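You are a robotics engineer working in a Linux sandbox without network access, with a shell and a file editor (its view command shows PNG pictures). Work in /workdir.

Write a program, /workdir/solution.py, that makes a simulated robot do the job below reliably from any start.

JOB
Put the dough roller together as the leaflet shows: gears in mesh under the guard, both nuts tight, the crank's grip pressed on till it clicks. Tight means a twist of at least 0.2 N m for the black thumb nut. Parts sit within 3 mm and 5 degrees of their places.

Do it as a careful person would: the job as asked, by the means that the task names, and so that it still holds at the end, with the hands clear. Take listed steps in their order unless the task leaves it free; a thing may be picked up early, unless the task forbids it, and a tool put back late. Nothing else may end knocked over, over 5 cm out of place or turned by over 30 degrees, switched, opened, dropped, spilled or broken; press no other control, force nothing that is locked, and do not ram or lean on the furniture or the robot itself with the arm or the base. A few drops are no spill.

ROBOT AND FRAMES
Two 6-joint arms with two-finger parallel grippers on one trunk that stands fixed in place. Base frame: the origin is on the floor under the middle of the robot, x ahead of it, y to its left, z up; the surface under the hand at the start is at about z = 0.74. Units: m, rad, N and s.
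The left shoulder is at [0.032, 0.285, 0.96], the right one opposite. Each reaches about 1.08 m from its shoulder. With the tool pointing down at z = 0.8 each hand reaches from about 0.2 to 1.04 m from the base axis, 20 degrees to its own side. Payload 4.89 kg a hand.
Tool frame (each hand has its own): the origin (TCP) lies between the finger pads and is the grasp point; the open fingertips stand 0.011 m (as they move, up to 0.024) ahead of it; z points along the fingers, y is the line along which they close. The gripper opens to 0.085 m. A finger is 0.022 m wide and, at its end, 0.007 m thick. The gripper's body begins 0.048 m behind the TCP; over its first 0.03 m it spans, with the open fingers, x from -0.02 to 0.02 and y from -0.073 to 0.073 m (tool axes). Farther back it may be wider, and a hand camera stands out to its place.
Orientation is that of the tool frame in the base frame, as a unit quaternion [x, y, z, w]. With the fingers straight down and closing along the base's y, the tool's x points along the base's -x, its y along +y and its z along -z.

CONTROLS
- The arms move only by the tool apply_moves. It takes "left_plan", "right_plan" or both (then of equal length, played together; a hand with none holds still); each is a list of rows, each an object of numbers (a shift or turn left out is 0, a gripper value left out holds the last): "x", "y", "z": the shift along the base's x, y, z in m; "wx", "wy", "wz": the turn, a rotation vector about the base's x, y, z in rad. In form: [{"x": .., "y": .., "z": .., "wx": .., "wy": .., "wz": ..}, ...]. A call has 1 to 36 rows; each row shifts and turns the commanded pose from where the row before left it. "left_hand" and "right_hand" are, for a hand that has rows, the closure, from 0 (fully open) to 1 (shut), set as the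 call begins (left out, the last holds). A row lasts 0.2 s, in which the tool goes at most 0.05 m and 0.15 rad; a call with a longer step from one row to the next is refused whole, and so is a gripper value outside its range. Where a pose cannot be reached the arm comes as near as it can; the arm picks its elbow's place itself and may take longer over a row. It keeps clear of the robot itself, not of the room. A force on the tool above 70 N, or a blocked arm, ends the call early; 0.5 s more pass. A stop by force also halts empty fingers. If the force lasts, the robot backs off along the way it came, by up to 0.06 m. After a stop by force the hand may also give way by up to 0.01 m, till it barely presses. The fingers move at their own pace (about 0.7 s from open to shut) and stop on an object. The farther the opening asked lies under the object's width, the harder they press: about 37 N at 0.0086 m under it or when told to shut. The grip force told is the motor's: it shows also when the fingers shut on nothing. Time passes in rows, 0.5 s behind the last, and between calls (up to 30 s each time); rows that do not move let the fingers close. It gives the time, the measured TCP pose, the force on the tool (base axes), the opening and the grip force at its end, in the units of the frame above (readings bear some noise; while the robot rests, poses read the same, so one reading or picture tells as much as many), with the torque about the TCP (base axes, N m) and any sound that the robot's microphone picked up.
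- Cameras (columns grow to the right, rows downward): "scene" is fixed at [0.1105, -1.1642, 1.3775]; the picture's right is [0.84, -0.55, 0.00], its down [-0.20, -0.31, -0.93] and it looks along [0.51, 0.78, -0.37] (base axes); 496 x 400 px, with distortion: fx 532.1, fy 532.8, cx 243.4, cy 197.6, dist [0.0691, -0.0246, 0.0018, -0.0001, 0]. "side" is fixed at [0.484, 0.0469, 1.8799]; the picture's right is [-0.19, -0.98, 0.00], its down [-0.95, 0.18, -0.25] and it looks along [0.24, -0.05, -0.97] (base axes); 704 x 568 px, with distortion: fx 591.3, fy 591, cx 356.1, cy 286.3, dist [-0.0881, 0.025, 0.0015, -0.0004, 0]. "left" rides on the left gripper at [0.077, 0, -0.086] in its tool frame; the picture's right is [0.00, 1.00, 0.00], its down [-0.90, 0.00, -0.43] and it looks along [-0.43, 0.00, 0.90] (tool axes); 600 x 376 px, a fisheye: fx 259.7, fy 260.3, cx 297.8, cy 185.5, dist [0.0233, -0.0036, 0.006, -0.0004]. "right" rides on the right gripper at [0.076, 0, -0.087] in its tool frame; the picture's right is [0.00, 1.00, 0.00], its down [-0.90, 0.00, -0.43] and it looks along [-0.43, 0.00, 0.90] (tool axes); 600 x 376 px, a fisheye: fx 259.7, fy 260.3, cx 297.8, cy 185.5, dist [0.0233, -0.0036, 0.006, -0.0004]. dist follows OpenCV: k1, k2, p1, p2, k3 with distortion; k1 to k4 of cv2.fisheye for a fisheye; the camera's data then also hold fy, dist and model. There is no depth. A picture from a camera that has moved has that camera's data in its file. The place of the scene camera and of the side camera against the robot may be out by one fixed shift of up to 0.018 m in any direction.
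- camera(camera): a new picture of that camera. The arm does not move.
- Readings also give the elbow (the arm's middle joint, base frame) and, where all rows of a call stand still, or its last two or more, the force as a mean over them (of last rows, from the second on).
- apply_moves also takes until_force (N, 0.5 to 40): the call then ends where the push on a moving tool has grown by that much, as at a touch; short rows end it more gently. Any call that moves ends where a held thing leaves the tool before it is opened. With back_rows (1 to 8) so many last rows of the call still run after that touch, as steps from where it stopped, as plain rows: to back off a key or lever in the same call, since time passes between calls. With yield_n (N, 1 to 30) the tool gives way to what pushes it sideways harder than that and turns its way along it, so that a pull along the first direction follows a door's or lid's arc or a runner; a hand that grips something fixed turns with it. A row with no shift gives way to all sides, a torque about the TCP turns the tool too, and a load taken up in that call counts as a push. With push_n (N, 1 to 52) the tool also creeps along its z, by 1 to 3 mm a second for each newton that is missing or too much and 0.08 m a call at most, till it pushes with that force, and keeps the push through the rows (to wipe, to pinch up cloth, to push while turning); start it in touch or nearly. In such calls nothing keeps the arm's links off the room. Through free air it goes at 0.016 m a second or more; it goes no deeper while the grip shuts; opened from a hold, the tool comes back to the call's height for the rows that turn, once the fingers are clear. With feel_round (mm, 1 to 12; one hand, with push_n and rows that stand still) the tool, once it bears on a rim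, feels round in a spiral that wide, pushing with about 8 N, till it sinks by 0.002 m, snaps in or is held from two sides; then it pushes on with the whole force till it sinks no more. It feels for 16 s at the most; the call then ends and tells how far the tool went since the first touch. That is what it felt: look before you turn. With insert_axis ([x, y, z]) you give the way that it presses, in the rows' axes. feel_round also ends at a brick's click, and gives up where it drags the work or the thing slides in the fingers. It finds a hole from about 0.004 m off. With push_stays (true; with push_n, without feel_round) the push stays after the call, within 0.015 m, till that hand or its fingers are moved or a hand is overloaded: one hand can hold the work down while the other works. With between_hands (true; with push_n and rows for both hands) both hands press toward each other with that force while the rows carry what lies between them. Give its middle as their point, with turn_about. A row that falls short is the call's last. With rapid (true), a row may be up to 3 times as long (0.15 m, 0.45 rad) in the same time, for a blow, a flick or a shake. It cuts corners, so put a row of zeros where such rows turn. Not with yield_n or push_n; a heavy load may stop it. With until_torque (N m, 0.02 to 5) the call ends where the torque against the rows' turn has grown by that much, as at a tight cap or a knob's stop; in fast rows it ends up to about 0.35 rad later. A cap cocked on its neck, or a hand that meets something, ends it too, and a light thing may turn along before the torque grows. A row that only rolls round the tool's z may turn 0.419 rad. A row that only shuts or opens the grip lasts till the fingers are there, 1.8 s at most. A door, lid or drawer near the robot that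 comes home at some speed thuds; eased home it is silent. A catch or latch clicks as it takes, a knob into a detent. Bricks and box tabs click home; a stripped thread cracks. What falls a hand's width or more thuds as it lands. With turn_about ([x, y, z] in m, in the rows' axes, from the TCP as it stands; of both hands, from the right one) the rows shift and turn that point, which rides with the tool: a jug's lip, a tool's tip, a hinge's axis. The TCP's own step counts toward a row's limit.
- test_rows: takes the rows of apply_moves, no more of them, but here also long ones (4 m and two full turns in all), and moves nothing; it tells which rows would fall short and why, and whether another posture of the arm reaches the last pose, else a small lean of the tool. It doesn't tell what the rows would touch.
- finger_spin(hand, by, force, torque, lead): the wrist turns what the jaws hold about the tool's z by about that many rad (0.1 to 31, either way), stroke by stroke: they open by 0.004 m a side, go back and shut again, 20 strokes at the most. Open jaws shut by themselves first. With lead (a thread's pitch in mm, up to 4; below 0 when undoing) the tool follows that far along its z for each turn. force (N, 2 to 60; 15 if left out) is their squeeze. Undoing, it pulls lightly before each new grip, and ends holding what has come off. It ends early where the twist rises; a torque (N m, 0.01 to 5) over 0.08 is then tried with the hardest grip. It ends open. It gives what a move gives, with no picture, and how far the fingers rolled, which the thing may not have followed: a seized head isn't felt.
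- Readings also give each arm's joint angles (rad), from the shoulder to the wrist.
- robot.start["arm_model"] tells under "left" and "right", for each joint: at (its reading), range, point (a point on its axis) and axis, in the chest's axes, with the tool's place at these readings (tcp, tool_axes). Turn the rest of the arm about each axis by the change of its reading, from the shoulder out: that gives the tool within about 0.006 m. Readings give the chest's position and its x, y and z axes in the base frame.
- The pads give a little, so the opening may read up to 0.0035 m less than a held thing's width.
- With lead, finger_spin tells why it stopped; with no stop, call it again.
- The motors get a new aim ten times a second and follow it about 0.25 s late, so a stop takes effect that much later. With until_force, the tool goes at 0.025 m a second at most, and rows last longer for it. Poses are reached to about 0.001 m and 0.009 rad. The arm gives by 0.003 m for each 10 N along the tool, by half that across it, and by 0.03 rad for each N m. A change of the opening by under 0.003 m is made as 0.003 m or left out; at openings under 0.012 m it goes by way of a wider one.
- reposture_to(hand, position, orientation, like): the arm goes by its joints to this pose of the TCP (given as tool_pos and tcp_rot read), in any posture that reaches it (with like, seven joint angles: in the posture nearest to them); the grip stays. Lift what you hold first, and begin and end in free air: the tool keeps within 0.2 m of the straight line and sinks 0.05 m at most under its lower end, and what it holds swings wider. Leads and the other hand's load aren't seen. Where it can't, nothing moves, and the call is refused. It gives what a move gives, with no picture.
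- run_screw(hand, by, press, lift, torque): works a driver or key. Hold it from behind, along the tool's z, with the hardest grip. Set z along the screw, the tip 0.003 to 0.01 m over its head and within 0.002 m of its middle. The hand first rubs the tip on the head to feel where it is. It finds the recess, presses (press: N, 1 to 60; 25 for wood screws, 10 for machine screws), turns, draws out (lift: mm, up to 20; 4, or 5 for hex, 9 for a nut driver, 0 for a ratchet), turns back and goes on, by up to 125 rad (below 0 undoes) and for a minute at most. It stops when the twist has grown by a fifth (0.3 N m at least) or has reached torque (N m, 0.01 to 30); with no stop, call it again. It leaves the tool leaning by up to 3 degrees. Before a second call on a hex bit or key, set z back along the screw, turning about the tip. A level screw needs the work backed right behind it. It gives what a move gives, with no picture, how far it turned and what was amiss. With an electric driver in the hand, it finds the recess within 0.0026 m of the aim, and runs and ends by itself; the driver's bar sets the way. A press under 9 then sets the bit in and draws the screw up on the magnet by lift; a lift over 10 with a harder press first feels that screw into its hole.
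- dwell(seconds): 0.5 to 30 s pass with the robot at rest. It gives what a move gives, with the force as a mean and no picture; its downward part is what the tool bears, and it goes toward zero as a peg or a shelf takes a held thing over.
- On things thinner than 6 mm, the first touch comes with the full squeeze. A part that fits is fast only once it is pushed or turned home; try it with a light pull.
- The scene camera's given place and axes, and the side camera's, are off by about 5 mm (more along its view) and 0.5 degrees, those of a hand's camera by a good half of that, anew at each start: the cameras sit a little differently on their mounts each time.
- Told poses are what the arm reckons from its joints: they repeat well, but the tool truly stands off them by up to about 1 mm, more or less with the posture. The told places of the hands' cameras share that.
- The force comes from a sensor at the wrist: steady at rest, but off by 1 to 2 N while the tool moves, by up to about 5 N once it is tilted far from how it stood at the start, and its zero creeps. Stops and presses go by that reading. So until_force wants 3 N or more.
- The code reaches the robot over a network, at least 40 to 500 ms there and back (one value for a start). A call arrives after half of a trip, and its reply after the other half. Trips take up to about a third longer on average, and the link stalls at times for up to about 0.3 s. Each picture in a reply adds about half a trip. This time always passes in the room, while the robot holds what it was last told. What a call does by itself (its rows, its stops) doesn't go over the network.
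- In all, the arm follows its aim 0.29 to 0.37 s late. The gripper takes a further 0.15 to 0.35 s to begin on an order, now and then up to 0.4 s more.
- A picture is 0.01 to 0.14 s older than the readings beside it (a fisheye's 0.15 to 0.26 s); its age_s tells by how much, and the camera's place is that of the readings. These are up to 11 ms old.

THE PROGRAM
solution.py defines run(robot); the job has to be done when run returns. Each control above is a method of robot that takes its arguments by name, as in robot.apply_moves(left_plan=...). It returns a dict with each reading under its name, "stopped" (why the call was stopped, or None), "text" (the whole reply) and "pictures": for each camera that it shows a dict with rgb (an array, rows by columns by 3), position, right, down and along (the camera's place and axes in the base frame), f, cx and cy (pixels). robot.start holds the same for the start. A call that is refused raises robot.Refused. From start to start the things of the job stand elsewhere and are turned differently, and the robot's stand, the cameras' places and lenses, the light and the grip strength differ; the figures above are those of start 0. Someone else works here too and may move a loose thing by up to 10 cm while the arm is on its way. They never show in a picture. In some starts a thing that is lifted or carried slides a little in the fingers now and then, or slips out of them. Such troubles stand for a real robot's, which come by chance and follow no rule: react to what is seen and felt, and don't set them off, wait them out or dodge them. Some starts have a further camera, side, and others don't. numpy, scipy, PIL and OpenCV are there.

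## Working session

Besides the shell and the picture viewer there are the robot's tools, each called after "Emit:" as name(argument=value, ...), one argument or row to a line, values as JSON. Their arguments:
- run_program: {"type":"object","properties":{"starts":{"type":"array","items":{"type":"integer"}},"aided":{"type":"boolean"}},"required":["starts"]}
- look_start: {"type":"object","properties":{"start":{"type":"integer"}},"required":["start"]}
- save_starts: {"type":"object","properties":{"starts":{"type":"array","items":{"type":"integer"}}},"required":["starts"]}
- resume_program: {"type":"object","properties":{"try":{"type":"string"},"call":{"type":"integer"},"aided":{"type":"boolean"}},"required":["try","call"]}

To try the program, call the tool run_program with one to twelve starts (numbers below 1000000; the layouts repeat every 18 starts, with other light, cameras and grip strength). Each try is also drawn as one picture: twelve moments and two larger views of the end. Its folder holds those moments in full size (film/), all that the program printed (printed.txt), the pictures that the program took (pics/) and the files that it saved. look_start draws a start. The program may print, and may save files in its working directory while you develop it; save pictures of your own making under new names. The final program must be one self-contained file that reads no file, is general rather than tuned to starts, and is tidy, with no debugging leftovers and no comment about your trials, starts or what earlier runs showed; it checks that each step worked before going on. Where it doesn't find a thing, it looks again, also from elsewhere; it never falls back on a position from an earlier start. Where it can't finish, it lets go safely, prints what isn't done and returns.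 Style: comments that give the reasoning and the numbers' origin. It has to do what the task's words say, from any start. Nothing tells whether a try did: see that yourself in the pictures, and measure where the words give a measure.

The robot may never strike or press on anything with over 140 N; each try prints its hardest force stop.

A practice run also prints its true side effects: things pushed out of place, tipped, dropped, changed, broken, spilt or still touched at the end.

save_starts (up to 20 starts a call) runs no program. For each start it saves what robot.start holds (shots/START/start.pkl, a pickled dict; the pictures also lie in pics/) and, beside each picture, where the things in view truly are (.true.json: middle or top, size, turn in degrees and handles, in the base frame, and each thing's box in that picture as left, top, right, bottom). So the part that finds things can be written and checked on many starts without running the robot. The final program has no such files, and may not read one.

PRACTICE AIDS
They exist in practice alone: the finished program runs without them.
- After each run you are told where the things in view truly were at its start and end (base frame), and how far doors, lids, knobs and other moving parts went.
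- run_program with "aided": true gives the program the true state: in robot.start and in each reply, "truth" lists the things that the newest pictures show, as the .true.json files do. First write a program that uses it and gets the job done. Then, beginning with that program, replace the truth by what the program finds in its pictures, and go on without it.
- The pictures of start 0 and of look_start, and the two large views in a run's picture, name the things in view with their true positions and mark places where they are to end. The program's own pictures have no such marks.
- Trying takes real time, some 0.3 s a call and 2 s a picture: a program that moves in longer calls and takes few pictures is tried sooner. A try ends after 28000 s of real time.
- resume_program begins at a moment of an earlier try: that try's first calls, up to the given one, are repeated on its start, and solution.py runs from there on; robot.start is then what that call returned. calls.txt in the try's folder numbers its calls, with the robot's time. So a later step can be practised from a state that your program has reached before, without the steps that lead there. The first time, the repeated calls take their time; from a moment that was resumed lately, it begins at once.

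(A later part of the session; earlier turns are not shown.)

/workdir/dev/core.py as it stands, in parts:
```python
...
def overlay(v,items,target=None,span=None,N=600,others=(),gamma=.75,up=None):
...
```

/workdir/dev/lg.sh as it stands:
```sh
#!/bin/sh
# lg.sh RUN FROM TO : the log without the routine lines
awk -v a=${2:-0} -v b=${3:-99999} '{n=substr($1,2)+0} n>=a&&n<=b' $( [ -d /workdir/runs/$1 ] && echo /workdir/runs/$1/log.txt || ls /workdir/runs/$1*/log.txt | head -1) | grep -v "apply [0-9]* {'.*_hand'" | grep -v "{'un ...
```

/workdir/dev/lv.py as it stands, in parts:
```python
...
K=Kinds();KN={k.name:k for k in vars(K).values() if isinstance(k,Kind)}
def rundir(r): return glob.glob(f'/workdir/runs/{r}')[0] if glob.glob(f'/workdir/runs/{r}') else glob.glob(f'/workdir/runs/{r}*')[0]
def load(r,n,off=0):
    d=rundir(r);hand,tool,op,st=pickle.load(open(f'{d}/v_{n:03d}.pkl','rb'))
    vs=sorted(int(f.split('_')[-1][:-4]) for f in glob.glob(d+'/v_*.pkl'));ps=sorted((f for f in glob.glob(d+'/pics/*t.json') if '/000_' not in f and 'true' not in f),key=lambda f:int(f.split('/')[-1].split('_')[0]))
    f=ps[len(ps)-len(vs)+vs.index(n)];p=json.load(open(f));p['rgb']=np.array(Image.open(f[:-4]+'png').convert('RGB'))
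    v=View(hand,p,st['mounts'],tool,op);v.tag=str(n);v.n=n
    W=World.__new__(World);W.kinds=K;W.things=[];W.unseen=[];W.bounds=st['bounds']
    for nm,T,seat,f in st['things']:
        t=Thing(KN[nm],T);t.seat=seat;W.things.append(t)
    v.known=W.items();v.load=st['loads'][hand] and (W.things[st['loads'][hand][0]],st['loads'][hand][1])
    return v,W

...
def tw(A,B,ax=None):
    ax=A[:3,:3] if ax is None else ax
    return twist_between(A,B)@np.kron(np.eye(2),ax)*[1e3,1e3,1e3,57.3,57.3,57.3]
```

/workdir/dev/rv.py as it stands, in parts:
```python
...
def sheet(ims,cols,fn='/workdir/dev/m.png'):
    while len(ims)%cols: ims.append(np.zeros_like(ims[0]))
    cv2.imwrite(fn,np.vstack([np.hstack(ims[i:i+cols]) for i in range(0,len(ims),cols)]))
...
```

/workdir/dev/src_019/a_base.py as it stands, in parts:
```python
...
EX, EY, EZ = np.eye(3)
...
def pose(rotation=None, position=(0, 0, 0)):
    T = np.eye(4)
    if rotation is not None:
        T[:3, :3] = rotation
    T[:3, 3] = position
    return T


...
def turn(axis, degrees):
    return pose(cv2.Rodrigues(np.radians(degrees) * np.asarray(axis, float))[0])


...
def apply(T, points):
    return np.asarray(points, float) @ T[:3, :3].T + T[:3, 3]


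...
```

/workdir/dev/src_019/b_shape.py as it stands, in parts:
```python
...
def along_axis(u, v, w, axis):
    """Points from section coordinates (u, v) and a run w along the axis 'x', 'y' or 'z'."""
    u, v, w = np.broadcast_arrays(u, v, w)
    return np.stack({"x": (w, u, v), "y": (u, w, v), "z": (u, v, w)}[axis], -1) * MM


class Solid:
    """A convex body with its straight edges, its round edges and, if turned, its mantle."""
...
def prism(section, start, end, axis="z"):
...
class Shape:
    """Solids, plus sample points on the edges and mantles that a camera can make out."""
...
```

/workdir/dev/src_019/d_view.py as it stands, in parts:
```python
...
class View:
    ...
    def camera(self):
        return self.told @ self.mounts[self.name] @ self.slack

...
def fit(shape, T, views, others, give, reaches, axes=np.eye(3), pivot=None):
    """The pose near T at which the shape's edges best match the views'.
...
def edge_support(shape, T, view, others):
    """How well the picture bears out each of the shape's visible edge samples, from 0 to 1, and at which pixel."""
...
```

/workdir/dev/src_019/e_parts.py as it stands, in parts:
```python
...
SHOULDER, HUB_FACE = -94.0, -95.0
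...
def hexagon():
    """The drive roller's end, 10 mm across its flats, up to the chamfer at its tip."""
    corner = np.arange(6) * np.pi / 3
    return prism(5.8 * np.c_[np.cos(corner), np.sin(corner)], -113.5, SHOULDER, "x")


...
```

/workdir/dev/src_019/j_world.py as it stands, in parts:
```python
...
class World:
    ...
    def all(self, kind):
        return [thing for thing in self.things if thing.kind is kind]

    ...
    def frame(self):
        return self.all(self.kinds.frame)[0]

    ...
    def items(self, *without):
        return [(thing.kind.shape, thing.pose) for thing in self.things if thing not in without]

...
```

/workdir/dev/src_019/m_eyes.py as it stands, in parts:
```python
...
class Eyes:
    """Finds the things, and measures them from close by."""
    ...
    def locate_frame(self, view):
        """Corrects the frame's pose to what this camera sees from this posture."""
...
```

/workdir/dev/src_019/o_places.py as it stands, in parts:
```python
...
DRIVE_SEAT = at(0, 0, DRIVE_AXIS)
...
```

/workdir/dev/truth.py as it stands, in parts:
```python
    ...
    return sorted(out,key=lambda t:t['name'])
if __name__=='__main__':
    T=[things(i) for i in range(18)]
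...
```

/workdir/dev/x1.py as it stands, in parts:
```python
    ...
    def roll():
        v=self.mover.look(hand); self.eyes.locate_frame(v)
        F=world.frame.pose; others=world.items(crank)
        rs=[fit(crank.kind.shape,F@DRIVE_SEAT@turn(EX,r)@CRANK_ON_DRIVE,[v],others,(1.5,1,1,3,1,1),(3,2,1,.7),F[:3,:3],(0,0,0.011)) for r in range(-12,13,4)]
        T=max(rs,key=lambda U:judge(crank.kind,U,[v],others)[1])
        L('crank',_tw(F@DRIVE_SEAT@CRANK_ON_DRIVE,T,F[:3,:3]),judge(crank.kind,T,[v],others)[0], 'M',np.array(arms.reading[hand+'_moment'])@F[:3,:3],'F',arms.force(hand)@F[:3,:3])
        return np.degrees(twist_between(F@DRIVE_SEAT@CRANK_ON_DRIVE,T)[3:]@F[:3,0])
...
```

```bash
cd /workdir && dev/lg.sh 019_start23 335 385 200; echo ======; dev/lg.sh 019_start35 575 640 200
```

```text
[335] frame q1.06 [ 0.22 0.26 -0.33] [0. 0. 0.01]
[335] fitted guard q1.25 [-0.9 0.42 1.06] [-0.05 0.17 0.1 ] seat [106.6 0.42 15.06]
[335] STEP do top plate t=943.8 cpu76
[340] measure top plate [338, 340] True q0.98 lead0 [0.3 0.53 0.02] [-0.02 -0.04 -0.15]
[340] grab right top plate lean0 w56.0 play9 [ 0. 0. -4.]
[343] measure top plate [343] True q1.27 lead0 [-0.17 0.37 -0.05] [-0.04 0. 0.03]
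[347] . apply 12 {'uf': 20} t=971.2 F[ 0.8 -0.2 0.5] M[ 0.01 0.12 -0.02] w39.6 stopped in row 8 (right hand): the held thing left the tool; the commanded pose is now the measured one 
[347] SETBACK stopped in row 8 (right hand): the held thing left the tool; the commanded pose is now the measured one < do fill take guarded >
[352] measure frame [350, 352] True q1.10 lead30 [-1.54 -1.41 0.22] [0.04 0.06 0.05]
[352] STEP do top plate t=987.8 cpu77
[352] FIND AGAIN top plate
[364] measure top plate [362, 364] True q1.08 lead0 [-0.2 -0.13 -0.08] [0.02 0.47 0.02]
[364] found [ 0.47 -0.63 6.65] [ -0.65 0.46 179.71]
[364] grab right top plate lean0 w56.0 play9 [ 0. 0. -4.]
[367] measure top plate [367] True q1.18 lead0 [ 0.5 -0.07 0.27] [-0.1 -0.27 -0.05]
[373] frame q1.45 [ 1.13 1.3 -0.05] [-0.02 -0.07 -0.08]
[373] HELD 1 36 36 [ 0.06 -0.02 0.24 -0.05 0.14 0.02]
[373] held q0.64 [-0.84 0.13 0.08] [-0.03 0.26 0.21]
[376] settle 3 [ 0.86 -0.67 -0.21] [ 0.06 -0.1 0.26]
[378] frame q1.56 [-0.01 0.36 0.36] [0.01 0.01 0.03]
[378] HELD 1 43 44 [ 0.02 0.01 0.56 -0.1 0.49 -0.02]
[378] held q0.71 [0.1 0.01 0.14] [-0.1 -0.22 -0.08]
[381] settle 3 [-0.16 0.21 0.18] [-0.17 0.28 -0.03]
[382] . apply 29 {'uf': 8.0} t=1082.3 F[-1.3 -0.3 4.5] M[-0.12 -0.09 0.02] w55.5 
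[382] enter [0. 0. 0. 0.] -0.1
[385] frame q1.20 [-0.27 0.08 0.21] [-0.01 0. 0.02]
[385] fitted top plate q1.06 [ 0.87 1.02 -0.27] [ 0.08 -0.25 -0. ] seat [ 0.87 1.02 166.43]
[385] STEP do thumb nut at the gears' end t=1086.8 cpu92
======
[575] settle 3 [-0.39 0.17 -0.27] [-0.04 -0.01 0.21]
[576] frame q0.16 [0. 0. 0.] [-0. -0. -0.]
[576] HELD 1 146 151 [-0.8 0. 0.93 0.02 -0.57 0.05]
[576] held q0.96 [ 0. -0.07 0.07] [0.06 0.15 0.19]
[576] crank roll 1.1
[578] settle 2 [0.3 0.01 0.09] [-0.04 0.1 0.03]
[580] frame q0.16 [0. 0. 0.] [-0. -0. -0.]
[580] HELD 1 150 156 [-1.02 -0.06 1.35 0.06 -0.48 0.16]
[582] side 582 [160.18 213.87 183.3 ] [-1.1 -0.74 0.14 -0.03 -0.03 -0. ]
[582] HELD 2 171 175 [-0.62 -0.07 0.77 0.03 -0.39 0.16]
[582] held q0.84 [-0.19 0.2 0.13] [-0.11 -0.26 -0.33]
[582] crank roll 0.7
[583] settle 1 [ 0.27 -0.44 -0.24] [0.3 0.23 0.1 ]
[584] . apply 36 {'uf': 8.0} t=2118.4 F[ 1.3 -2. -0.1] M[ 0.26 -0.04 -0.02] w22.7 
[585] . apply 4 {'uf': 8.0} t=2120.3 F[ 3.4 -3.1 -0.4] M[ 0.25 -0.07 -0.06] w22.7 
[585] enter [0. 0. 0. 0.] -0.9
[589] frame q0.81 [-0.83 0.72 -0. ] [-0.02 0.02 -0.2 ]
[589] crank roll 1.7
[589] fitted crank grip q1.00 [-1.68 -0.74 -0.48] [-0.01 -0.93 -0.06] seat [-105.68 1.31 29.66]
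[594] . apply 21 {'uf': 6} t=2160.2 F[ 2.8 -1.6 0.3] M[0.08 0.04 0.01] w0.0 stopped in row 19 (right hand): FORCE
[594] push 2.9 [ 8.93 -0.06 0.18] False
[595] push 4.8 [ 9.57 -0.55 0.38] False
[596] push 7.0 [ 9.71 -0.6 0.18] False
[597] push 9.5 [10.06 -0.67 0.18] False
[598] push 11.0 [10.01 -0.04 -0.02] False
[599] push 12.5 [11.14 0.11 -0.92] False
[600] push 14.8 [11.43 -0.31 -0.92] False
[601] push 16.9 [11.57 -0.14 -0.92] False
[602] push 20.6 [11.68 0.12 -0.82] False
[603] push 22.6 [11.76 -0.06 -0.82] False
[604] . apply 3 {} t=2176.6 F[ 22.4 -10.9 1.1] M[-0.05 -0.32 0.02] w0.0 snap
[604] push 24.6 [12.53 0.16 -0.82] True
[605] push 25.9 [12.76 0.14 -0.71] True
[606] push 22.8 [15.88 -0.06 -0.61] True
[610] frame q0.38 [0. 0. 0.] [-0. -0. 0.]
[610] SETBACK the frame is not where it was < do check locate_frame >
[616] measure frame [614, 616] True q1.08 lead30 [-3.89 1.54 -0.2 ] [-0.01 -0.01 0.28]
[616] STEP do crank's grip t=2211.1 cpu94
[618] frame q1.31 [-0.35 0.1 0.01] [ 0.01 -0.01 -0.05]
[618] crank roll 7.3
[618] fitted crank grip q0.38 [ 0.23 -1.11 0.19] [-0.01 0.03 0.11] seat [-103.77 7.49 30.83]
[620] frame q1.22 [-0.02 -0.45 0.16] [0.01 0. 0.03]
[620] crank roll 2.3
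[620] fitted crank grip q1.01 [-0.13 -0.15 -0.29] [ 0.01 -0.02 -0.02] seat [-104.13 2.53 29.86]
[620] STEP review t=2223.3 cpu94
[626] frame q1.14 [ 0.13 0.35 -0.14] [-0.01 -0.01 -0.06]
[626] fitted guard q0.84 [-0.08 0.34 0.32] [ 0.26 0.27 -0.02] seat [107.42 0.34 14.32]
[626] frame q1.08 [-0. -0.01 0. ] [-0. 0. -0.03]
[626] fitted top plate q1.03 [ 0.8 -0.2 -0.18] [ 0.66 -0.01 0.05] seat [ 0.8 -0.2 166.52]
[626] frame q1.07 [ 0.01 -0.03 0. ] [ 0. -0. -0.02]
[626] fitted thumb nut q1.02 [-0.1 -0.51 -0.19] [ 0.07 0.02 -0. ] seat [ 81.9 -20.51 174.71]
[626] frame q1.08 [-0.01 -0.02 -0. ] [-0. 0. -0.01]
[626] fitted thumb nut q1.04 [ 0.19 -0.25 0.02] [ 0.08 -0.02 -0. ] seat [-81.81 19.75 174.92]
[626] frame q1.08 [ 0.01 -0.01 -0. ] [ 0. -0. -0.01]
[626] fitted dough table q1.24 [-0.4 0.1 1.25] [-0.03 -0.23 -0.16] seat [-0.4 60.1 15.25]
[626] frame q1.13 [ 0.01 -0.01 0. ] [ 0. -0. -0.01]
[626] fitted dough table q1.25 [-0.62 1.21 1.6 ] [ 0.68 0.03 -0.14] seat [ -0.62 -58.79 15.6 ]
[626] frame q1.13 [-0.01 -0. 0. ] [-0. 0. -0.]
[626] crank roll -3.1
[626] fitted crank q1.03 [-0.13 -0.46 0.1 ] [ 0.54 -0.1 0.03] seat [-95.13 -0.46 98.2 ]
[626] frame q1.13 [-0.01 0. -0. ] [-0. -0. 0.]
[626] crank roll -3.0
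[626] fitted crank grip q0.18 [ 0.02 0.56 -0.02] [ 0. -0. -0.07] seat [-103.98 -2.97 30.17]
[626] frame q0.95 [-0.49 0.18 0.11] [-0. 0. 0.]
[626] crank roll -12.0
[626] fitted crank grip q0.00 [0. 0. 0.] [ 0. -0. 0.] seat [-104. -14.11 31.58]
[626] frame q1.24 [ 0.32 -0.48 -0.03] [-0. 0. 0.04]
[626] crank roll -21.0
[626] fitted crank grip q0.00 [-0. 0.19 -0.18] [ 0. -0.06 -0.07] seat [-104. -24.15 34.42]
[628] frame q1.05 [-0.3 0.37 0.04] [ 0.01 -0. -0.04]
[628] crank roll -10.7
[628] fitted crank grip q0.09 [-24.05 -0.11 0.07] [-0. 0.01 0.07] seat [-128.05 -12.78 31.36]
[632] frame q1.05 [ 0.97 -0.28 -0.26] [0.01 0. 0.11]
[632] crank roll 2.3
[632] fitted crank grip q0.85 [-0.09 -0.11 -0.24] [-0. 0. -0.09] seat [-104.09 2.57 29.91]
[633] END t=2273.0 cpu97 ['snap']
```

```bash
cd /workdir && for r in 21 23 24 26 18 35; do echo == $r; grep -E "  enter" runs/019_start$r/log.txt | sed 's/  */ /g; s/\[ *0\. 0\. 0\. 0\.\]//; s/enter//' | tr '\n' ' '; echo; grep -E "crank roll|hexagon roll" runs/019_start$r/log.txt | sed 's/  */ /g' | tr '\n' ' '; echo; done
```

```text
== 21
[129]   -0.4 [158]   0.2 [186]   -0.3 [214]   -0.4 [240]   -0.0 [267]   -0.3 [293]   0.7 [317]   -0.3 [361]   5.7 [410]   5.7 [438]   1.1 [463]   1.1 [501]   -0.4 [536]   25.1 [542]   25.5 [550]  [0. 0. 0.9 0. ] 24.0 [561]  [ 0. 0. -0.9 0. ] -1.6 
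[473] hexagon roll 9.0 [503] crank roll 9.7 [507] crank roll -1.8 [521] crank roll -2.3 [525] crank roll -2.3 [533] crank roll -2.4 [540] crank roll -2.5 [546] crank roll -2.4 [554] crank roll -2.4 [557] crank roll -2.5 [566] crank roll -1.8 [590] crank roll -2.7 [597] crank roll -8.4 [597] crank roll -8.4 [597] crank roll -17.4 [597] crank roll -26.4 [601] crank roll -21.8 [603] crank roll -15.6 [605] crank roll -6.5 
== 23
[130]   -0.4 [161]   0.2 [185]   9.3 [194]   0.1 [222]   -0.3 [249]   -0.0 [274]   21.1 [284]   -0.1 [332]   1.5 [382]   -0.1 [408]   9.8 [435]   5.9 [465]   0.7 [496]   1.2 [538]   16.5 [543]   15.7 [557]  [ 0. 0. 0. 61.09] 16.3 [571]  [ 0. 0. 0. -61.09] 15.7 [579]  [ 0. 0. 0. 122.17] 17.0 [590]  [ 0. 0. 0. -122.17] -0.9 [620]   -0.7 
[507] hexagon roll 6.0 [592] crank roll -1.2 [595] crank roll -1.2 [610] crank roll -1.7 [617] crank roll -1.7 [624] crank roll -0.9 [643] crank roll -1.2 [650] crank roll -6.5 [650] crank roll -0.1 
== 24
[130]   -0.3 [158]   -1.0 [187]   0.2 [210]   0.4 [233]   -0.2 [259]   0.0 [293]   0.9 [317]   0.3 [367]   5.6 [394]   5.3 [426]   1.2 [451]   1.3 [490]   -0.5 [523]   -0.3 
[462] hexagon roll -13.5 [493] crank roll -13.2 [497] crank roll 1.6 [511] crank roll 1.8 [518] crank roll 1.8 [527] crank roll 1.6 [546] crank roll 1.7 [553] crank roll -1.7 [553] crank roll -1.7 [553] crank roll -7.4 [553] crank roll 3.1 
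== 26
[98]   -0.3 [125]   8.2 [136]   -0.5 [163]   -0.2 [192]   0.1 [215]   8.8 [222]   20.4 [230]  [0.9 0. 0. 0. ] -0.2 [259]   0.5 [286]   0.9 [310]   20.5 [319]   19.6 [327]  [0.9 0. 0. 0. ] -0.4 [358]   5.8 [411]   6.7 [445]   1.6 [475]   1.7 [515]   -1.1 [547]   1.8 
[489] hexagon roll -9.0 [517] crank roll -10.3 [521] crank roll -4.7 [537] crank roll -3.9 [543] crank roll -3.9 [551] crank roll -4.6 [574] crank roll -4.1 [583] crank roll 1.7 [583] crank roll -3.8 
== 18
[148]   -0.3 [176]   0.2 [202]   -0.0 [228]   -0.1 [253]   0.5 [301]   0.3 [332]   0.9 [356]   -0.3 [401]   5.3 [429]   5.6 [464]   1.4 [494]   1.4 [531]   -1.2 [564]   -2.2 
[505] hexagon roll -9.0 [533] crank roll -8.8 [537] crank roll 2.3 [552] crank roll 2.4 [559] crank roll 2.8 [568] crank roll 2.4 [583] crank roll 2.2 [591] crank roll 5.3 [591] crank roll 5.3 [591] crank roll 9.4 [591] crank roll 20.3 [593] crank roll 8.7 [595] crank roll 2.5 
== 35
[128]   -0.0 [153]   -0.2 [178]   -0.2 [205]   -0.2 [272]   0.4 [300]   0.5 [326]   0.2 [352]   0.3 [378]   9.5 [429]   9.7 [465]   1.5 [508]   0.5 [550]   -0.8 [585]   -0.9 
[518] hexagon roll 9.0 [552] crank roll 4.6 [556] crank roll -3.5 [572] crank roll 1.0 [576] crank roll 1.1 [582] crank roll 0.7 [589] crank roll 1.7 [618] crank roll 7.3 [620] crank roll 2.3 [626] crank roll -3.1 [626] crank roll -3.0 [626] crank roll -12.0 [626] crank roll -21.0 [628] crank roll -10.7 [632] crank roll 2.3 
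```

```bash
cd /workdir && for r in 21 23 24 26 18 35; do echo == $r $(grep -E "  push " runs/019_start$r/log.txt | sed 's/  */ /g; s/\[ /[/' | awk '{printf "%s@%s%s ", $3, substr($4,2), ($NF=="True"?"*":"")}'); done; dev/lg.sh 019_start21 508 566 170
```

```text
== 21 2.9@7.08 4.3@7.51 5.2@7.9 6.9@8.58 9.2@9.12 12.0@9.24 15.2@9.36 17.1@9.46 19.9@9.44 21.9@9.61 23.7@9.63 26.9@9.78 23.9@12.57* 27.2@12.62* 22.8@15.57*
== 23 3.1@8.36 3.8@8.67 6.4@9.31 7.3@9.7 9.6@9.97 13.2@10.19 15.0@10.24 16.9@10.39 20.3@10.58 22.0@11.53* 24.6@11.7* 27.4@11.72*
== 24 3.2@9.76 4.5@10.1 8.3@10.74 8.2@11.52 10.1@11.73 13.3@11.94 15.8@12.02 19.5@12.25 22.3@12.79 22.3@13.42* 24.7@13.59* 31.5@13.78*
== 26 2.8@9.19 4.7@9.59 6.2@10.09 8.3@10.59 9.3@10.79 11.5@11.79 15.1@12.09 15.6@12.19 18.3@12.48 22.0@12.58 24.0@12.78 25.3@14.08* 26.3@14.58* 26.2@16.18*
== 18 2.3@8.69 5.0@9.28 6.0@9.41 8.5@9.77 11.3@10.13 12.2@10.99* 14.7@11.13* 17.6@11.35*
== 35 2.9@8.93 4.8@9.57 7.0@9.71 9.5@10.06 11.0@10.01 12.5@11.14 14.8@11.43 16.9@11.57 20.6@11.68 22.6@11.76 24.6@12.53* 25.9@12.76* 22.8@15.88*
[512] measure crank grip [510, 512] True q1.30 lead76 [0.25 0.12 0.01] [0. 0. 0.06]
[512] grab right crank grip lean4 w22.9 play9 [ 6. 0. 38.]
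[515] measure crank grip [515] True q1.23 lead87 [0.13 0.33 0. ] [ 0. 0.01 -0.1 ]
[521] frame q1.44 [0. 0. 0.] [-0. 0. 0.]
[521] HELD 1 196 198 [-0.28 0. 0.39 0. -0.53 0.02]
[521] held q1.17 [ 0.51 -0.03 0.01] [ 0.01 -0.09 0.04]
[521] crank roll -2.3
[524] settle 3 [-0.14 -0.37 -0.1 ] [-0.03 0.21 0.05]
[525] frame q0.06 [0. 0. 0.] [-0. 0. 0.]
[525] HELD 1 193 195 [-0.3 0.01 0.42 -0.01 -0.25 0.03]
[525] held q1.17 [-0. -0.01 -0.02] [ 0. 0.01 -0.01]
[525] crank roll -2.3
[528] settle 3 [ 0.62 0.45 -0.1 ] [-0.2 0.06 -0.24]
[530] frame q0.04 [0. 0. 0.] [-0. 0. 0.]
[530] HELD 1 188 190 [-0.2 0.01 0.25 -0. -0.43 0.03]
[533] side 533 [120.75 116.33 200.44] [-0.52 -1.03 0.67 -0.05 0.01 0.07]
[533] HELD 2 207 212 [-0.4 -0.01 0.36 -0. -1.57 -0.01]
[533] held q0.91 [-0.34 0.01 0.67] [-0. -0.01 -0.01]
[533] crank roll -2.4
[535] settle 2 [0.02 0.24 0.29] [ 0.01 0.1 -0.19]
[536] . apply 36 {'uf': 8.0} t=1834.9 F[ 0. -1. -0.3] M[ 0.11 -0.03 -0.09] w22.9 stopped in row 14 (right hand): FORCE
[536] enter [0. 0. 0. 0.] 25.1
[538] frame q0.04 [0. 0. 0.] [-0. 0. 0.]
[538] HELD 1 191 192 [ 0.01 0. -0.06 0. -0.13 0.01]
[540] side 540 [120.93 116.51 200.53] [-0.44 -0.98 0.43 -0.04 0.01 0.05]
[540] HELD 2 212 214 [-0.3 -0. 0.3 -0.01 -0.85 0.03]
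[540] held q0.93 [ 0.24 0.01 -0.16] [ 0. 1.07 -0.01]
[540] crank roll -2.5
[541] settle 1 [ 0.24 -0.27 0.27] [ 0.29 -0.01 0.18]
[542] . apply 36 {'uf': 8.0} t=1845.9 F[ 0.6 -1. -0.3] M[ 0.1 0.03 -0.08] w22.9 stopped in row 13 (right hand): FORCE
[542] enter [0. 0. 0. 0.] 25.5
[544] frame q0.06 [0. 0. 0.] [-0. 0. 0.]
[544] HELD 1 187 188 [ 0.85 0.01 -1.15 -0.01 1.18 -0.03]
[546] side 546 [120.69 116.3 200.28] [-0.76 -0.95 0.3 -0.04 0. 0.04]
[546] HELD 2 212 213 [ 0.09 -0. -0.03 -0.01 0.38 0.01]
[546] held q0.95 [ 0.02 -0.02 -0.01] [0.01 0.62 0.06]
[546] crank roll -2.4
[549] settle 3 [-0.39 -0.23 0.47] [-0.16 -0.32 0.45]
[550] . apply 36 {'uf': 8.0} t=1860.5 F[ 0.1 -0.8 -0.4] M[ 0.09 -0.02 -0.07] w22.9 stopped in row 15 (right hand): FORCE
[550] enter [0. 0. 0.9 0. ] 24.0
[552] frame q0.04 [0. 0. 0.] [-0. 0. 0.]
[552] HELD 1 184 187 [ 0.84 0.02 -1.13 -0. 1.12 -0.04]
[554] side 554 [121.05 115.84 200.65] [-0.42 -0.87 0.57 -0.05 0.01 0.05]
[554] HELD 2 207 208 [-0.3 0. 0.28 -0. -0.86 0.01]
[554] held q0.92 [-0.11 -0.01 0.4 ] [0.01 0.67 0.03]
[554] crank roll -2.4
[556] settle 2 [ 0.15 -0.36 0.21] [ 0.09 0.1 -0.13]
[557] frame q0.04 [0. 0. 0.] [-0. 0. 0.]
[557] HELD 1 178 182 [ 0.92 0.01 -1.29 0. 1.19 -0.06]
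[557] held q1.01 [ 0.01 -0.01 -0.25] [ 0. -0.51 -0.01]
[557] crank roll -2.5
[559] settle 2 [-0.04 -0.32 -0.08] [ 0.26 -0.17 -0.05]
[560] . apply 36 {'uf': 8.0} t=1881.9 F[-0.5 -4.2 -0.5] M[ 0.28 -0.05 -0.08] w22.9 
[561] . apply 4 {'uf': 8.0} t=1883.5 F[-1.9 -7.1 -1.9] M[ 0.18 -0.11 0. ] w22.9 
[561] enter [ 0. 0. -0.9 0. ] -1.6
[566] frame q1.05 [1.18 0.11 0.04] [0.02 0. 0.16]
[566] crank roll -1.8
[566] fitted crank grip q0.87 [-2.37 -0.4 -0.56] [-0. -0.31 -0.34] seat [-106.37 -2.53 29.58]
```

```bash
cd /workdir && dev/lg.sh 019_start23 500 596 170 | grep -v settle
```

```text
[507] hexagon roll 6.0
[511] measure crank [509, 511] True q1.14 lead117 [-0.64 0.12 -0.05] [ 0. 0.01 -0.47]
[511] grab left crank lean45 w23.9 play9 [ 2.83 0. 10.17]
[514] measure crank [514] True q1.07 lead77 [ 1.01 -0.46 -0. ] [-0. -0.01 0.29]
[520] frame q0.86 [-1.15 -1.87 -0.52] [-0. -0. 0.1]
[520] HELD 1 46 50 [ 0.63 0. 0.84 0.03 -1.8 -0.02]
[520] held q0.60 [ 0.61 0.04 -0.55] [ 0.08 1.4 -0.35]
[524] frame q0.89 [-0.08 -0.19 0.24] [0. 0. 0.01]
[524] HELD 1 48 51 [ 0.74 -0.01 0.71 -0.06 -2.4 0.02]
[524] held q0.61 [-0.02 0.02 0.05] [ 0.11 0.27 -0.05]
[527] frame q0.86 [ 0.02 0.11 -0.11] [ 0. -0. -0.02]
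[527] HELD 1 48 53 [ 0.71 0.01 0.79 0.01 -2.71 0.01]
[530] side 530 [ 86.09 -199.73 146.8 ] [ 1.67 0.42 0.47 0.02 0.02 -0.08]
[530] HELD 2 95 96 [-0. 0.01 0. 0.03 0. 0.02]
[530] held q0.73 [ 0.52 -0.04 1.19] [-0.11 -1.76 -0.09]
[534] frame q0.88 [-0.01 -0.04 0.13] [ 0. 0. -0.03]
[534] HELD 1 51 52 [ 0.2 -0.01 -0.31 0.01 -0.29 0.01]
[534] held q0.62 [ 0.06 0.02 -0.36] [ 0.08 -0.07 0.1 ]
[538] . apply 29 {'uf': 8.0} t=1788.7 F[-2.2 -0.9 -1.7] M[ 0.08 -0.27 0.16] w24.0 stopped in row 13 (left hand): FORCE
[538] enter [0. 0. 0. 0.] 16.5
[540] frame q0.90 [ 0.08 -0.09 -0.02] [-0. -0. -0.05]
[540] HELD 1 51 52 [ 0.12 0. -0.17 0.01 -0.21 0.01]
[542] side 542 [ 98.29 -229.66 86.45] [ 2.08 0.33 0.4 0.01 -0.06 -0.08]
[542] HELD 2 96 97 [ 0.03 0.01 -0.01 0.02 -0.11 0.02]
[542] held q0.73 [-0.24 -0.02 0.51] [-0.04 0.15 -0.16]
[543] . apply 29 {'uf': 8.0} t=1797.4 F[-1.5 -0.7 -0.4] M[ 0.13 -0.19 0.18] w24.0 stopped in row 13 (left hand): FORCE
[543] enter [0. 0. 0. 0.] 15.7
[545] frame q0.88 [ 0.23 0.01 -0.04] [ 0. -0. 0.01]
[545] HELD 1 50 51 [ 0.08 0. -0.14 0.02 -0.11 0.01]
[547] side 547 [ 86.84 -199.84 147.83] [ 1.48 0.51 0.6 0.01 -0. -0.03]
[547] HELD 2 93 93 [ 0.03 0.03 0.01 0.09 -0.11 0.04]
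[547] held q0.78 [ 0.11 -0.07 -0.13] [-0.19 -0. -0.13]
[551] frame q0.86 [-0.07 -0.17 0.06] [-0.01 0. -0.01]
[551] HELD 1 52 51 [ 0.28 -0.01 -0.42 -0. -0.34 -0. ]
[553] side 553 [ 86.98 -199.79 147.18] [ 1.56 0.52 0.33 0. -0.02 -0.02]
[553] HELD 2 89 88 [-0.04 -0.01 -0.02 -0.04 0.1 0. ]
[553] held q0.75 [-0.02 0.04 0.12] [0.07 0.07 0.05]
[557] . apply 29 {'uf': 8.0} t=1820.0 F[-1.3 -1.4 -0.5] M[ 0.15 -0.21 0.2 ] w24.0 stopped in row 13 (left hand): FORCE
[557] enter [ 0. 0. 0. 61.09] 16.3
[559] frame q0.89 [-0.01 0.17 -0.07] [ 0.01 -0. -0. ]
[559] HELD 1 51 51 [-0.32 -0. 0.39 -0.05 0.43 -0.07]
[561] side 561 [ 98.24 -229.06 87.2 ] [ 1.61 0.39 0.46 0.02 -0.05 -0.09]
[561] HELD 2 99 98 [-0. -0.01 -0. -0.01 -0. -0. ]
[561] held q0.73 [-0.08 -0.01 -0.04] [ 0.07 -0.16 -0.05]
[565] frame q0.87 [-0.21 0.15 -0.02] [ 0. -0. -0.]
[565] HELD 1 51 51 [ 0.2 -0.01 -0.37 -0.02 -0.18 -0.04]
[567] side 567 [ 86.34 -200.27 147.83] [ 1.82 0.36 0.5 0. -0.01 -0.06]
[567] HELD 2 94 95 [-0.03 0. 0.05 0.02 0.18 0.01]
[567] held q0.77 [ 0.15 0. -0.08] [0.06 0.15 0.25]
[571] . apply 29 {'uf': 8.0} t=1842.5 F[-2.6 -1.1 -1.4] M[ 0.16 -0.3 0.24] w24.0 stopped in row 13 (left hand): FORCE
[571] enter [ 0. 0. 0. -61.09] 15.7
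[573] frame q0.94 [-0.15 -0.18 -0.12] [ 0.01 -0. 0.03]
[573] HELD 1 48 49 [ 0.07 -0. -0.12 -0.01 -0.1 -0.01]
[575] side 575 [ 86.04 -200.9 148.05] [ 1.78 0.1 1. 0. -0. -0.06]
[575] HELD 2 94 95 [-0. 0.01 0. 0.04 0.01 0.04]
[575] held q0.78 [ 0.05 -0.07 -0.13] [-0.14 -0.19 -0.21]
[577] frame q0.88 [0.19 0.03 0.01] [-0.01 -0. -0.03]
[577] HELD 1 50 50 [ 0.09 -0. -0.1 0. -0.18 -0.01]
[577] held q0.67 [ 0.11 0.08 -0.39] [0.28 0. 0.27]
[579] . apply 29 {'uf': 8.0} t=1855.4 F[-2.5 -1.4 -1.1] M[ 0.16 -0.26 0.2 ] w24.0 stopped in row 12 (left hand): FORCE
[579] enter [ 0. 0. 0. 122.17] 17.0
[581] frame q0.88 [-0.08 -0.03 0.2 ] [-0. 0. 0.01]
[581] HELD 1 52 53 [ 0.01 0. 0.03 0. -0.07 -0. ]
[583] side 583 [ 97.43 -229.97 87.43] [ 1.81 0.54 0.46 0.02 -0.03 -0.08]
[583] HELD 2 100 100 [-0.05 0. -0.01 0.03 0.09 0.08]
[583] held q0.77 [-0.2 -0.03 0.53] [-0.15 0.12 -0.26]
[586] frame q0.85 [ 0.02 0.02 -0.14] [ 0. -0. 0.02]
[586] HELD 1 49 48 [ 0.05 -0. -0.09 -0. -0.07 -0.01]
[586] held q0.60 [ 0.1 0.04 -0.32] [ 0.12 -0.16 0.27]
[590] . apply 29 {'uf': 8.0} t=1876.2 F[-4. 5. 0.3] M[ 0.27 -0.22 0.27] w24.0 
[590] enter [ 0. 0. 0. -122.17] -0.9
[592] frame q0.80 [0.31 0.28 0.18] [-0.01 0. 0.05]
[592] crank roll -1.2
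[595] frame q0.81 [ 0.19 -0.09 -0.22] [-0. -0. -0.03]
[595] crank roll -1.2
[595] fitted crank q0.91 [-0.3 -0.38 -0.46] [ 0.13 0.09 -0.14] seat [-95.3 -0.38 97.64]
[595] STEP do crank's grip t=1887.5 cpu120
```

```bash
cd /workdir && cat > dev/t.py <<'E'
exec(open('/workdir/dev/lv.py').read())
ims=[]
for run,last in (('019_start23',507),('019_start21',473),('019_start24',462),('019_start26',489),('019_start18',505),('019_start35',518)):
    vs=sorted(int(f.split('_')[-1][:-4]) for f in glob.glob(rundir(run)+'/v_*.pkl'));ns=[n for n in vs if n<=last][-3:]
    shape=Shape([hexagon()],step=1);rolls=np.arange(-30,30,1.5)
    for n in ns:
        v,W=load(run,n);drive=W.all(K.drive)[0];others,seat=W.items(drive),W.frame.pose@DRIVE_SEAT
        poses=[fit(shape,seat@turn(EX,r),[v],others,(1,1,1,.01,.3,.3),(1.5,1,.7),seat[:3,:3]) for r in rolls]
        s=ndimage.gaussian_filter1d(np.array([edge_support(shape,T,v,others)[0].mean() for T in poses]),2,mode='wrap')
        print(run,n,rolls[s.argmax()],(s[::3]*100).round().astype(int),tw(seat@turn(EX,rolls[s.argmax()]),poses[s.argmax()],seat[:3,:3])[:3],((v.camera[:3,3]-apply(seat,shape.middle))@seat[:3,:3]*1e3).round())
        if run in('019_start23','019_start21'): ims.append(overlay(v,[(shape,poses[s.argmax()])],span=.04,N=400,others=others))
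sheet(ims,3)
E
python3 dev/t.py
```

```text
019_start23 503 6.0 [27 26 25 26 28 32 37 39 41 39 35 32 30 28] [-0.21 -0.66 -0.28] [-174.   26.   94.]
019_start23 505 6.0 [27 26 25 26 28 32 37 39 41 39 34 32 30 28] [-0.23 -0.67 -0.28] [-174.   26.   94.]
019_start23 507 6.0 [27 25 25 26 28 32 37 39 40 37 33 31 29 27] [-0.22 -0.64 -0.29] [-174.   26.   94.]
019_start21 469 10.5 [28 27 28 32 41 46 48 51 54 55 53 48 39 30] [-0.15 -0.15 -0.22] [-140.  -33.  135.]
019_start21 471 9.0 [35 32 32 34 39 45 51 56 57 57 54 49 42 36] [-0.28 -0.21 -0.42] [-168.   47.   95.]
019_start21 473 6.0 [48 41 37 34 35 42 53 60 61 61 61 60 57 51] [-0.15 -0.68 -0.97] [-128. -115.   95.]
019_start24 458 -15.0 [31 36 45 50 50 45 40 31 26 26 27 28 30 31] [-0.25  0.1  -0.21] [-139.  -16.  136.]
019_start24 460 -12.0 [33 36 40 44 46 44 41 36 31 27 26 28 30 32] [-0.11 -0.12 -0.3 ] [-139.  -98.   96.]
019_start24 462 -10.5 [25 28 33 37 39 37 31 27 23 21 20 20 21 24] [ 0.14  0.82 -0.41] [-157.   64.   96.]
019_start26 483 -9.0 [36 37 44 53 58 58 48 36 34 31 30 32 34 36] [-0.66  1.32  0.08] [-150.  -80.   97.]
019_start26 487 -7.5 [36 43 50 56 60 61 59 55 47 40 35 32 32 35] [-0.11  0.33 -0.56] [-153.   84.   99.]
019_start26 489 -7.5 [36 43 50 56 60 60 59 54 47 40 35 32 32 34] [-0.12  0.33 -0.57] [-153.   84.   99.]
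019_start18 501 -12.0 [34 42 54 63 66 64 61 55 47 41 37 34 32 33] [-0.52 -1.02  0.09] [-150.   80.   94.]
019_start18 503 -9.0 [33 32 30 38 56 60 56 52 50 48 47 43 38 34] [ 0.01 -1.07 -0.92] [-148.  -83.   94.]
019_start18 505 -9.0 [34 32 34 47 56 57 56 54 52 50 48 45 39 35] [ 0.03 -0.87 -0.8 ] [-148.  -82.   94.]
019_start35 514 9.0 [35 32 30 29 31 36 43 51 56 56 52 45 40 36] [-0.26 -0.3  -0.35] [-177.   21.   95.]
019_start35 516 9.0 [35 32 30 30 31 36 43 50 55 56 51 45 40 36] [-0.23 -0.3  -0.31] [-177.   21.   95.]
019_start35 518 9.0 [35 32 30 29 31 35 43 50 54 54 50 44 39 36] [-0.24 -0.29 -0.34] [-177.   21.   95.]
```

View /workdir/dev/m.png

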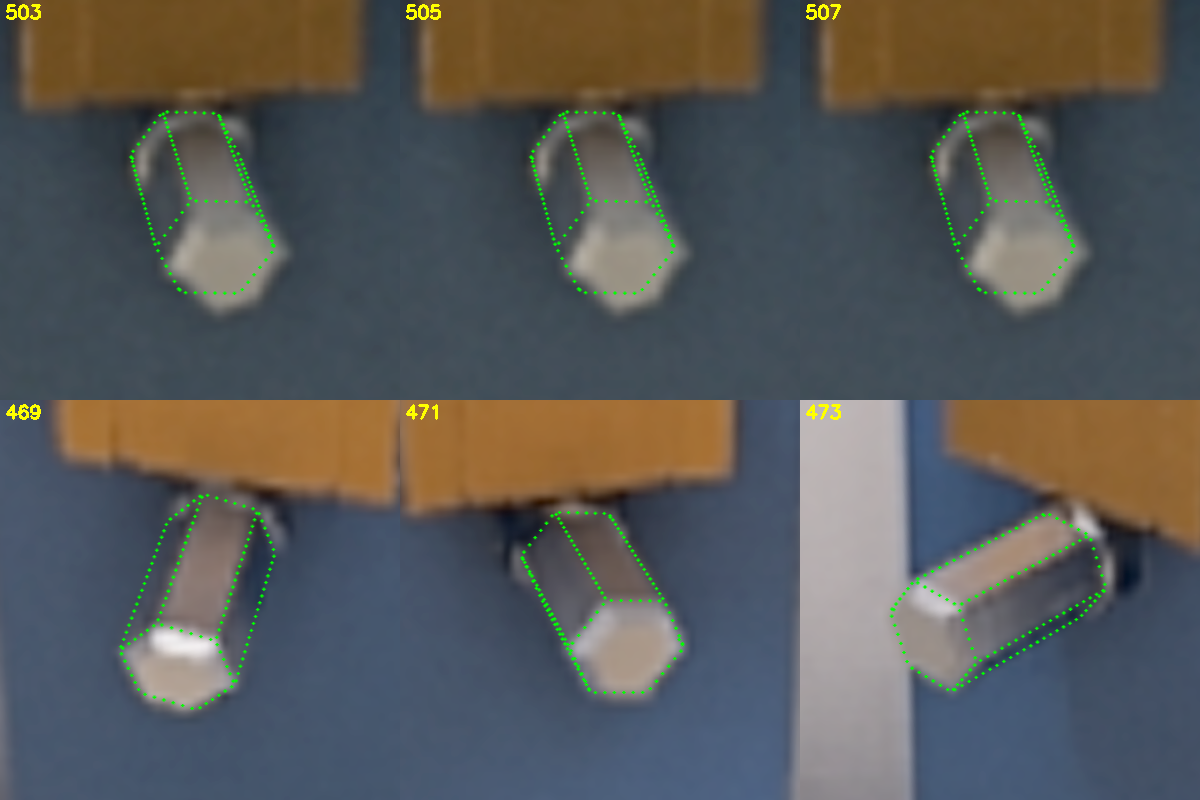

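```bash
cd /workdir && cat > dev/t.py <<'E'
exec(open('/workdir/dev/lv.py').read())
data=[]
for run,last in (('019_start23',507),('019_start21',473),('019_start24',462),('019_start26',489),('019_start18',505),('019_start35',518)):
    vs=sorted(int(f.split('_')[-1][:-4]) for f in glob.glob(rundir(run)+'/v_*.pkl'));ns=[n for n in vs if n<=last][-3:]
    data.append([load(run,n) for n in ns])
def hexshape(x1,x2,r2,r=5.8):
    c=np.arange(6)*np.pi/3;sec=np.c_[np.cos(c),np.sin(c)]
    a=along_axis(*(r*sec).T,x1,'x');b=along_axis(*(r2*sec).T,x2,'x')
    return Shape([prism(r*sec,x1,SHOULDER,'x'),Solid(np.r_[a,b],[*zip(b,np.roll(b,1,0))])],step=1)
def est(shape,views,rolls,full=False):
    out=[];tot=0
    for v,W in views:
        drive=W.all(K.drive)[0];others,seat=W.items(drive),W.frame.pose@DRIVE_SEAT
        poses=[fit(shape,seat@turn(EX,r),[v],others,(1.5,1,1,.01,.3,.3),(2,1.5,1,.7),seat[:3,:3]) for r in rolls]
        s=np.array([edge_support(shape,T,v,others)[0].mean() for T in poses]);tot=tot+s
        if full: s=ndimage.gaussian_filter1d(s,1.5,mode='wrap')
        out.append((rolls[s.argmax()],s.max(),poses[s.argmax()],others))
    return out,tot
truth=[-1.2,9.7,-13.2,-10.3,-8.8,6]
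if __name__=='__main__':
  for p in [(-113.5,-115,4.5),(-113.5,-115,4.0),(-113.5,-115,5.0),(-113.5,-115.5,4.5),(-113.5,-114.5,4.8),(-113,-115,4.5),(-113,-115,4),(-113.5,-116,4.0),(-113.5,-115,4.5,5.6),(-113.5,-115,4.5,6.0)]:
    sh=hexshape(*p);print(p,np.mean([o[1] for d,t in zip(data,truth) for o in est(sh,d[:1] if t==-1.2 else d,np.array([t-2,t,t+2]))[0]]).round(3))
E
python3 dev/t.py
```

```text
(-113.5, -115, 4.5) 0.545
(-113.5, -115, 4.0) 0.541
(-113.5, -115, 5.0) 0.533
(-113.5, -115.5, 4.5) 0.54
(-113.5, -114.5, 4.8) 0.544
(-113, -115, 4.5) 0.543
(-113, -115, 4) 0.542
(-113.5, -116, 4.0) 0.536
(-113.5, -115, 4.5, 5.6) 0.537
(-113.5, -115, 4.5, 6.0) 0.543
```

```bash
cd /workdir && cp dev/t.py dev/hx.py && cat > dev/t.py <<'E'
exec(open('/workdir/dev/hx.py').read().split("if __name__")[0])
sh=hexshape(-113.5,-115,4.5);rolls=np.arange(-30,30,1.5);ims=[]
for d,t in zip(data,truth):
    o,tot=est(sh,d,rolls,True);print(t,rolls[ndimage.gaussian_filter1d(tot,2,mode='wrap').argmax()],[(float(a),round(float(b),2)) for a,b,_,_ in o])
    ims.append(overlay(d[0][0],[(sh,o[0][2])],span=.04,N=400,others=o[0][3]))
sheet(ims,3)
E
python3 dev/t.py
```

```text
-1.2 6.0 [(6.0, 0.38), (6.0, 0.39), (6.0, 0.38)]
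9.7 9.0 [(10.5, 0.55), (9.0, 0.56), (6.0, 0.6)]
-13.2 -12.0 [(-15.0, 0.51), (-12.0, 0.47), (-10.5, 0.42)]
-10.3 -7.5 [(-9.0, 0.58), (-6.0, 0.59), (-6.0, 0.59)]
-8.8 -10.5 [(-12.0, 0.63), (-10.5, 0.6), (-9.0, 0.57)]
6 9.0 [(9.0, 0.56), (9.0, 0.55), (9.0, 0.53)]
```

View /workdir/dev/m.png

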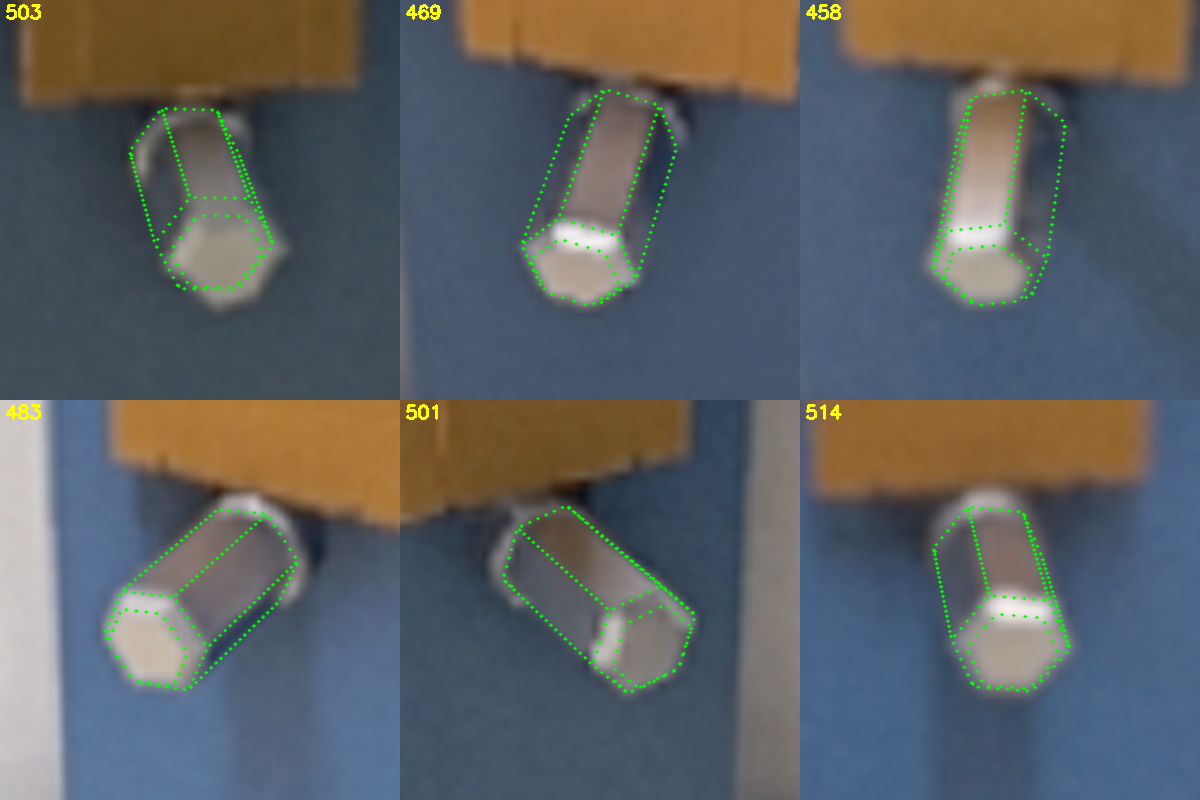

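```bash
cd /workdir && cat > dev/t.py <<'E'
exec(open('/workdir/dev/hx.py').read().split("if __name__")[0])
sh=hexshape(-113.5,-115,4.5);rolls=np.arange(-30,30,1.5);ims=[]
for d,t in zip(data,truth):
    for v,W in d:
        E=Eyes.__new__(Eyes);E.world=W;T=W.frame.pose;E.locate_frame(v);print('   ',tw(T,W.frame.pose))
    o,tot=est(sh,d,rolls,True);print(t,rolls[ndimage.gaussian_filter1d(tot,2,mode='wrap').argmax()],[(float(a),round(float(b),2)) for a,b,_,_ in o], tw(d[0][1].frame.pose@DRIVE_SEAT@turn(EX,o[0][0]),o[0][2],d[0][1].frame.pose[:3,:3]))
    if t==-1.2:
        ims.append(overlay(d[0][0],[(sh,o[0][2])],span=.04,N=500,others=o[0][3]));ims.append(overlay(d[0][0],[],target=apply(o[0][2],sh.middle),span=.04,N=500));ims.append(overlay(d[0][0],[(K.frame.shape,d[0][1].frame.pose)],target=apply(o[0][2],sh.middle),span=.2,N=500,others=d[0][1].items(d[0][1].frame)))
sheet(ims,3)
E
python3 dev/t.py; dev/lg.sh 019_start23 100 140 150 | grep -v settle
```

```text
    [ 0.86 -2.18 -0.03 -0.01 -0.   -0.02]
    [ 0.89 -2.18  0.01 -0.01 -0.   -0.01]
    [ 0.93 -2.18  0.   -0.01 -0.   -0.02]
-1.2 -3.0 [(0.0, 0.46), (-4.5, 0.44), (-1.5, 0.45)] [-1.27  0.66 -1.07 -0.   -0.01  0.03]
    [-0.49 -0.33  0.02  0.02 -0.02  0.11]
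    [-0.96  0.22 -0.16  0.01 -0.01 -0.02]
    [ 0.37  0.09 -0.58 -0.   -0.01 -0.04]
9.7 9.0 [(10.5, 0.55), (10.5, 0.56), (6.0, 0.6)] [ 0.1   0.34  0.06 -0.   -0.01  0.01]
    [ 1.54  0.46 -0.11 -0.01  0.    0.08]
    [ 1.39  0.39 -0.28 -0.01  0.   -0.12]
    [ 0.5   0.62 -0.37 -0.01  0.01 -0.15]
-13.2 -12.0 [(-15.0, 0.51), (-12.0, 0.47), (-10.5, 0.43)] [-1.17 -0.03 -0.5   0.    0.   -0.03]
    [-0.63  1.55  0.14  0.03  0.02  0.01]
    [-0.44  0.01 -0.2  -0.02  0.02 -0.16]
    [-0.44  0.02 -0.2  -0.02  0.02 -0.16]
-10.3 -7.5 [(-9.0, 0.58), (-7.5, 0.59), (-7.5, 0.59)] [-0.04 -0.05 -0.15  0.    0.01 -0.  ]
    [ 0.03 -1.27  0.16 -0.01  0.   -0.01]
    [ 0.11 -1.62 -0.14 -0.02 -0.01  0.01]
    [ 0.25 -1.43 -0.12 -0.02 -0.01  0.01]
-8.8 -10.5 [(-12.0, 0.63), (-9.0, 0.6), (-9.0, 0.57)] [-0.39 -0.03 -0.25  0.   -0.02 -0.04]
    [-0.44 -0.03 -0.3   0.01 -0.02  0.  ]
    [-0.34 -0.05 -0.32  0.01 -0.02  0.01]
    [-0.37 -0.05 -0.3   0.01 -0.02  0.01]
6 9.0 [(9.0, 0.55), (9.0, 0.55), (9.0, 0.54)] [-0.16 -0.24 -0.05 -0.    0.   -0.  ]
[102] measure frame [100, 102] True q1.14 lead30 [-1.77 -1.11 -0.01] [-0.04 0.06 0.26]
[102] STEP do drive roller t=306.4 cpu39
[106] measure drive roller [104, 106] True q1.02 lead98 [ 0.18 -0.85 -0.04] [ 0.01 0.01 -0.13]
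[106] grab left drive roller lean7 w33.8 play9 [12. 1.17 -8.92]
[109] measure drive roller [109] True q1.44 lead87 [0.19 0.29 0.01] [-0.03 -0.01 0.12]
[115] frame q1.17 [-0.05 0.17 0.37] [ 0.03 -0.03 -0.05]
[115] HELD 1 4 47 SLID [-0.18 0.52 4.12 0.2 -2.02 0.26]
[118] side 118 [ 221.02 -154.2 90.81] [ 1.46 1.55 -0.51 0. 0.01 0.05]
[118] HELD 2 76 77 [-0.06 -0. 0.06 -0. -0.04 0. ]
[118] held q0.88 [0.47 0.25 4.34] [-0.07 -1.55 0.09]
[122] frame q1.20 [ 0.29 -0.16 -0.18] [ 0.01 -0.01 0. ]
[122] HELD 1 46 46 [-0.07 0. 0.07 -0.05 0. 0. ]
[122] held q1.04 [-1.07 0.04 0. ] [ 0.04 0.56 -0.04]
[127] frame q1.18 [ 0.21 0.26 -0.08] [-0.01 0.03 -0.03]
[127] HELD 1 41 43 [ 0.01 0.03 0.4 0.01 -0.09 0.01]
[127] held q1.09 [-0.09 -0.02 0.06] [-0.01 -0.05 0.01]
[130] . apply 22 {'uf': 8.0} t=374.7 F[-0.2 -0.8 -3.7] M[ 0. -0.19 0.01] w33.6 stopped in row 22 (left hand): FORCE
[130] enter [0. 0. 0. 0.] -0.4
[134] frame q1.19 [-0.14 0.19 0.13] [-0.02 -0.01 0.03]
[134] fitted drive roller q1.42 [ 0.21 0.01 -0.57] [ 0.46 0.7 -0.11] seat [ 0.21 0.01 97.53]
[134] STEP do bronze block at the gears' end t=384.1 cpu46
[139] measure bronze block [137, 139] True q1.28 lead49 [ 0.89 0.49 -0.02] [-0.01 0.01 -0.84]
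[139] grab left bronze block lean0 w20.9 play9 [ 0. 0. 19.4]
```

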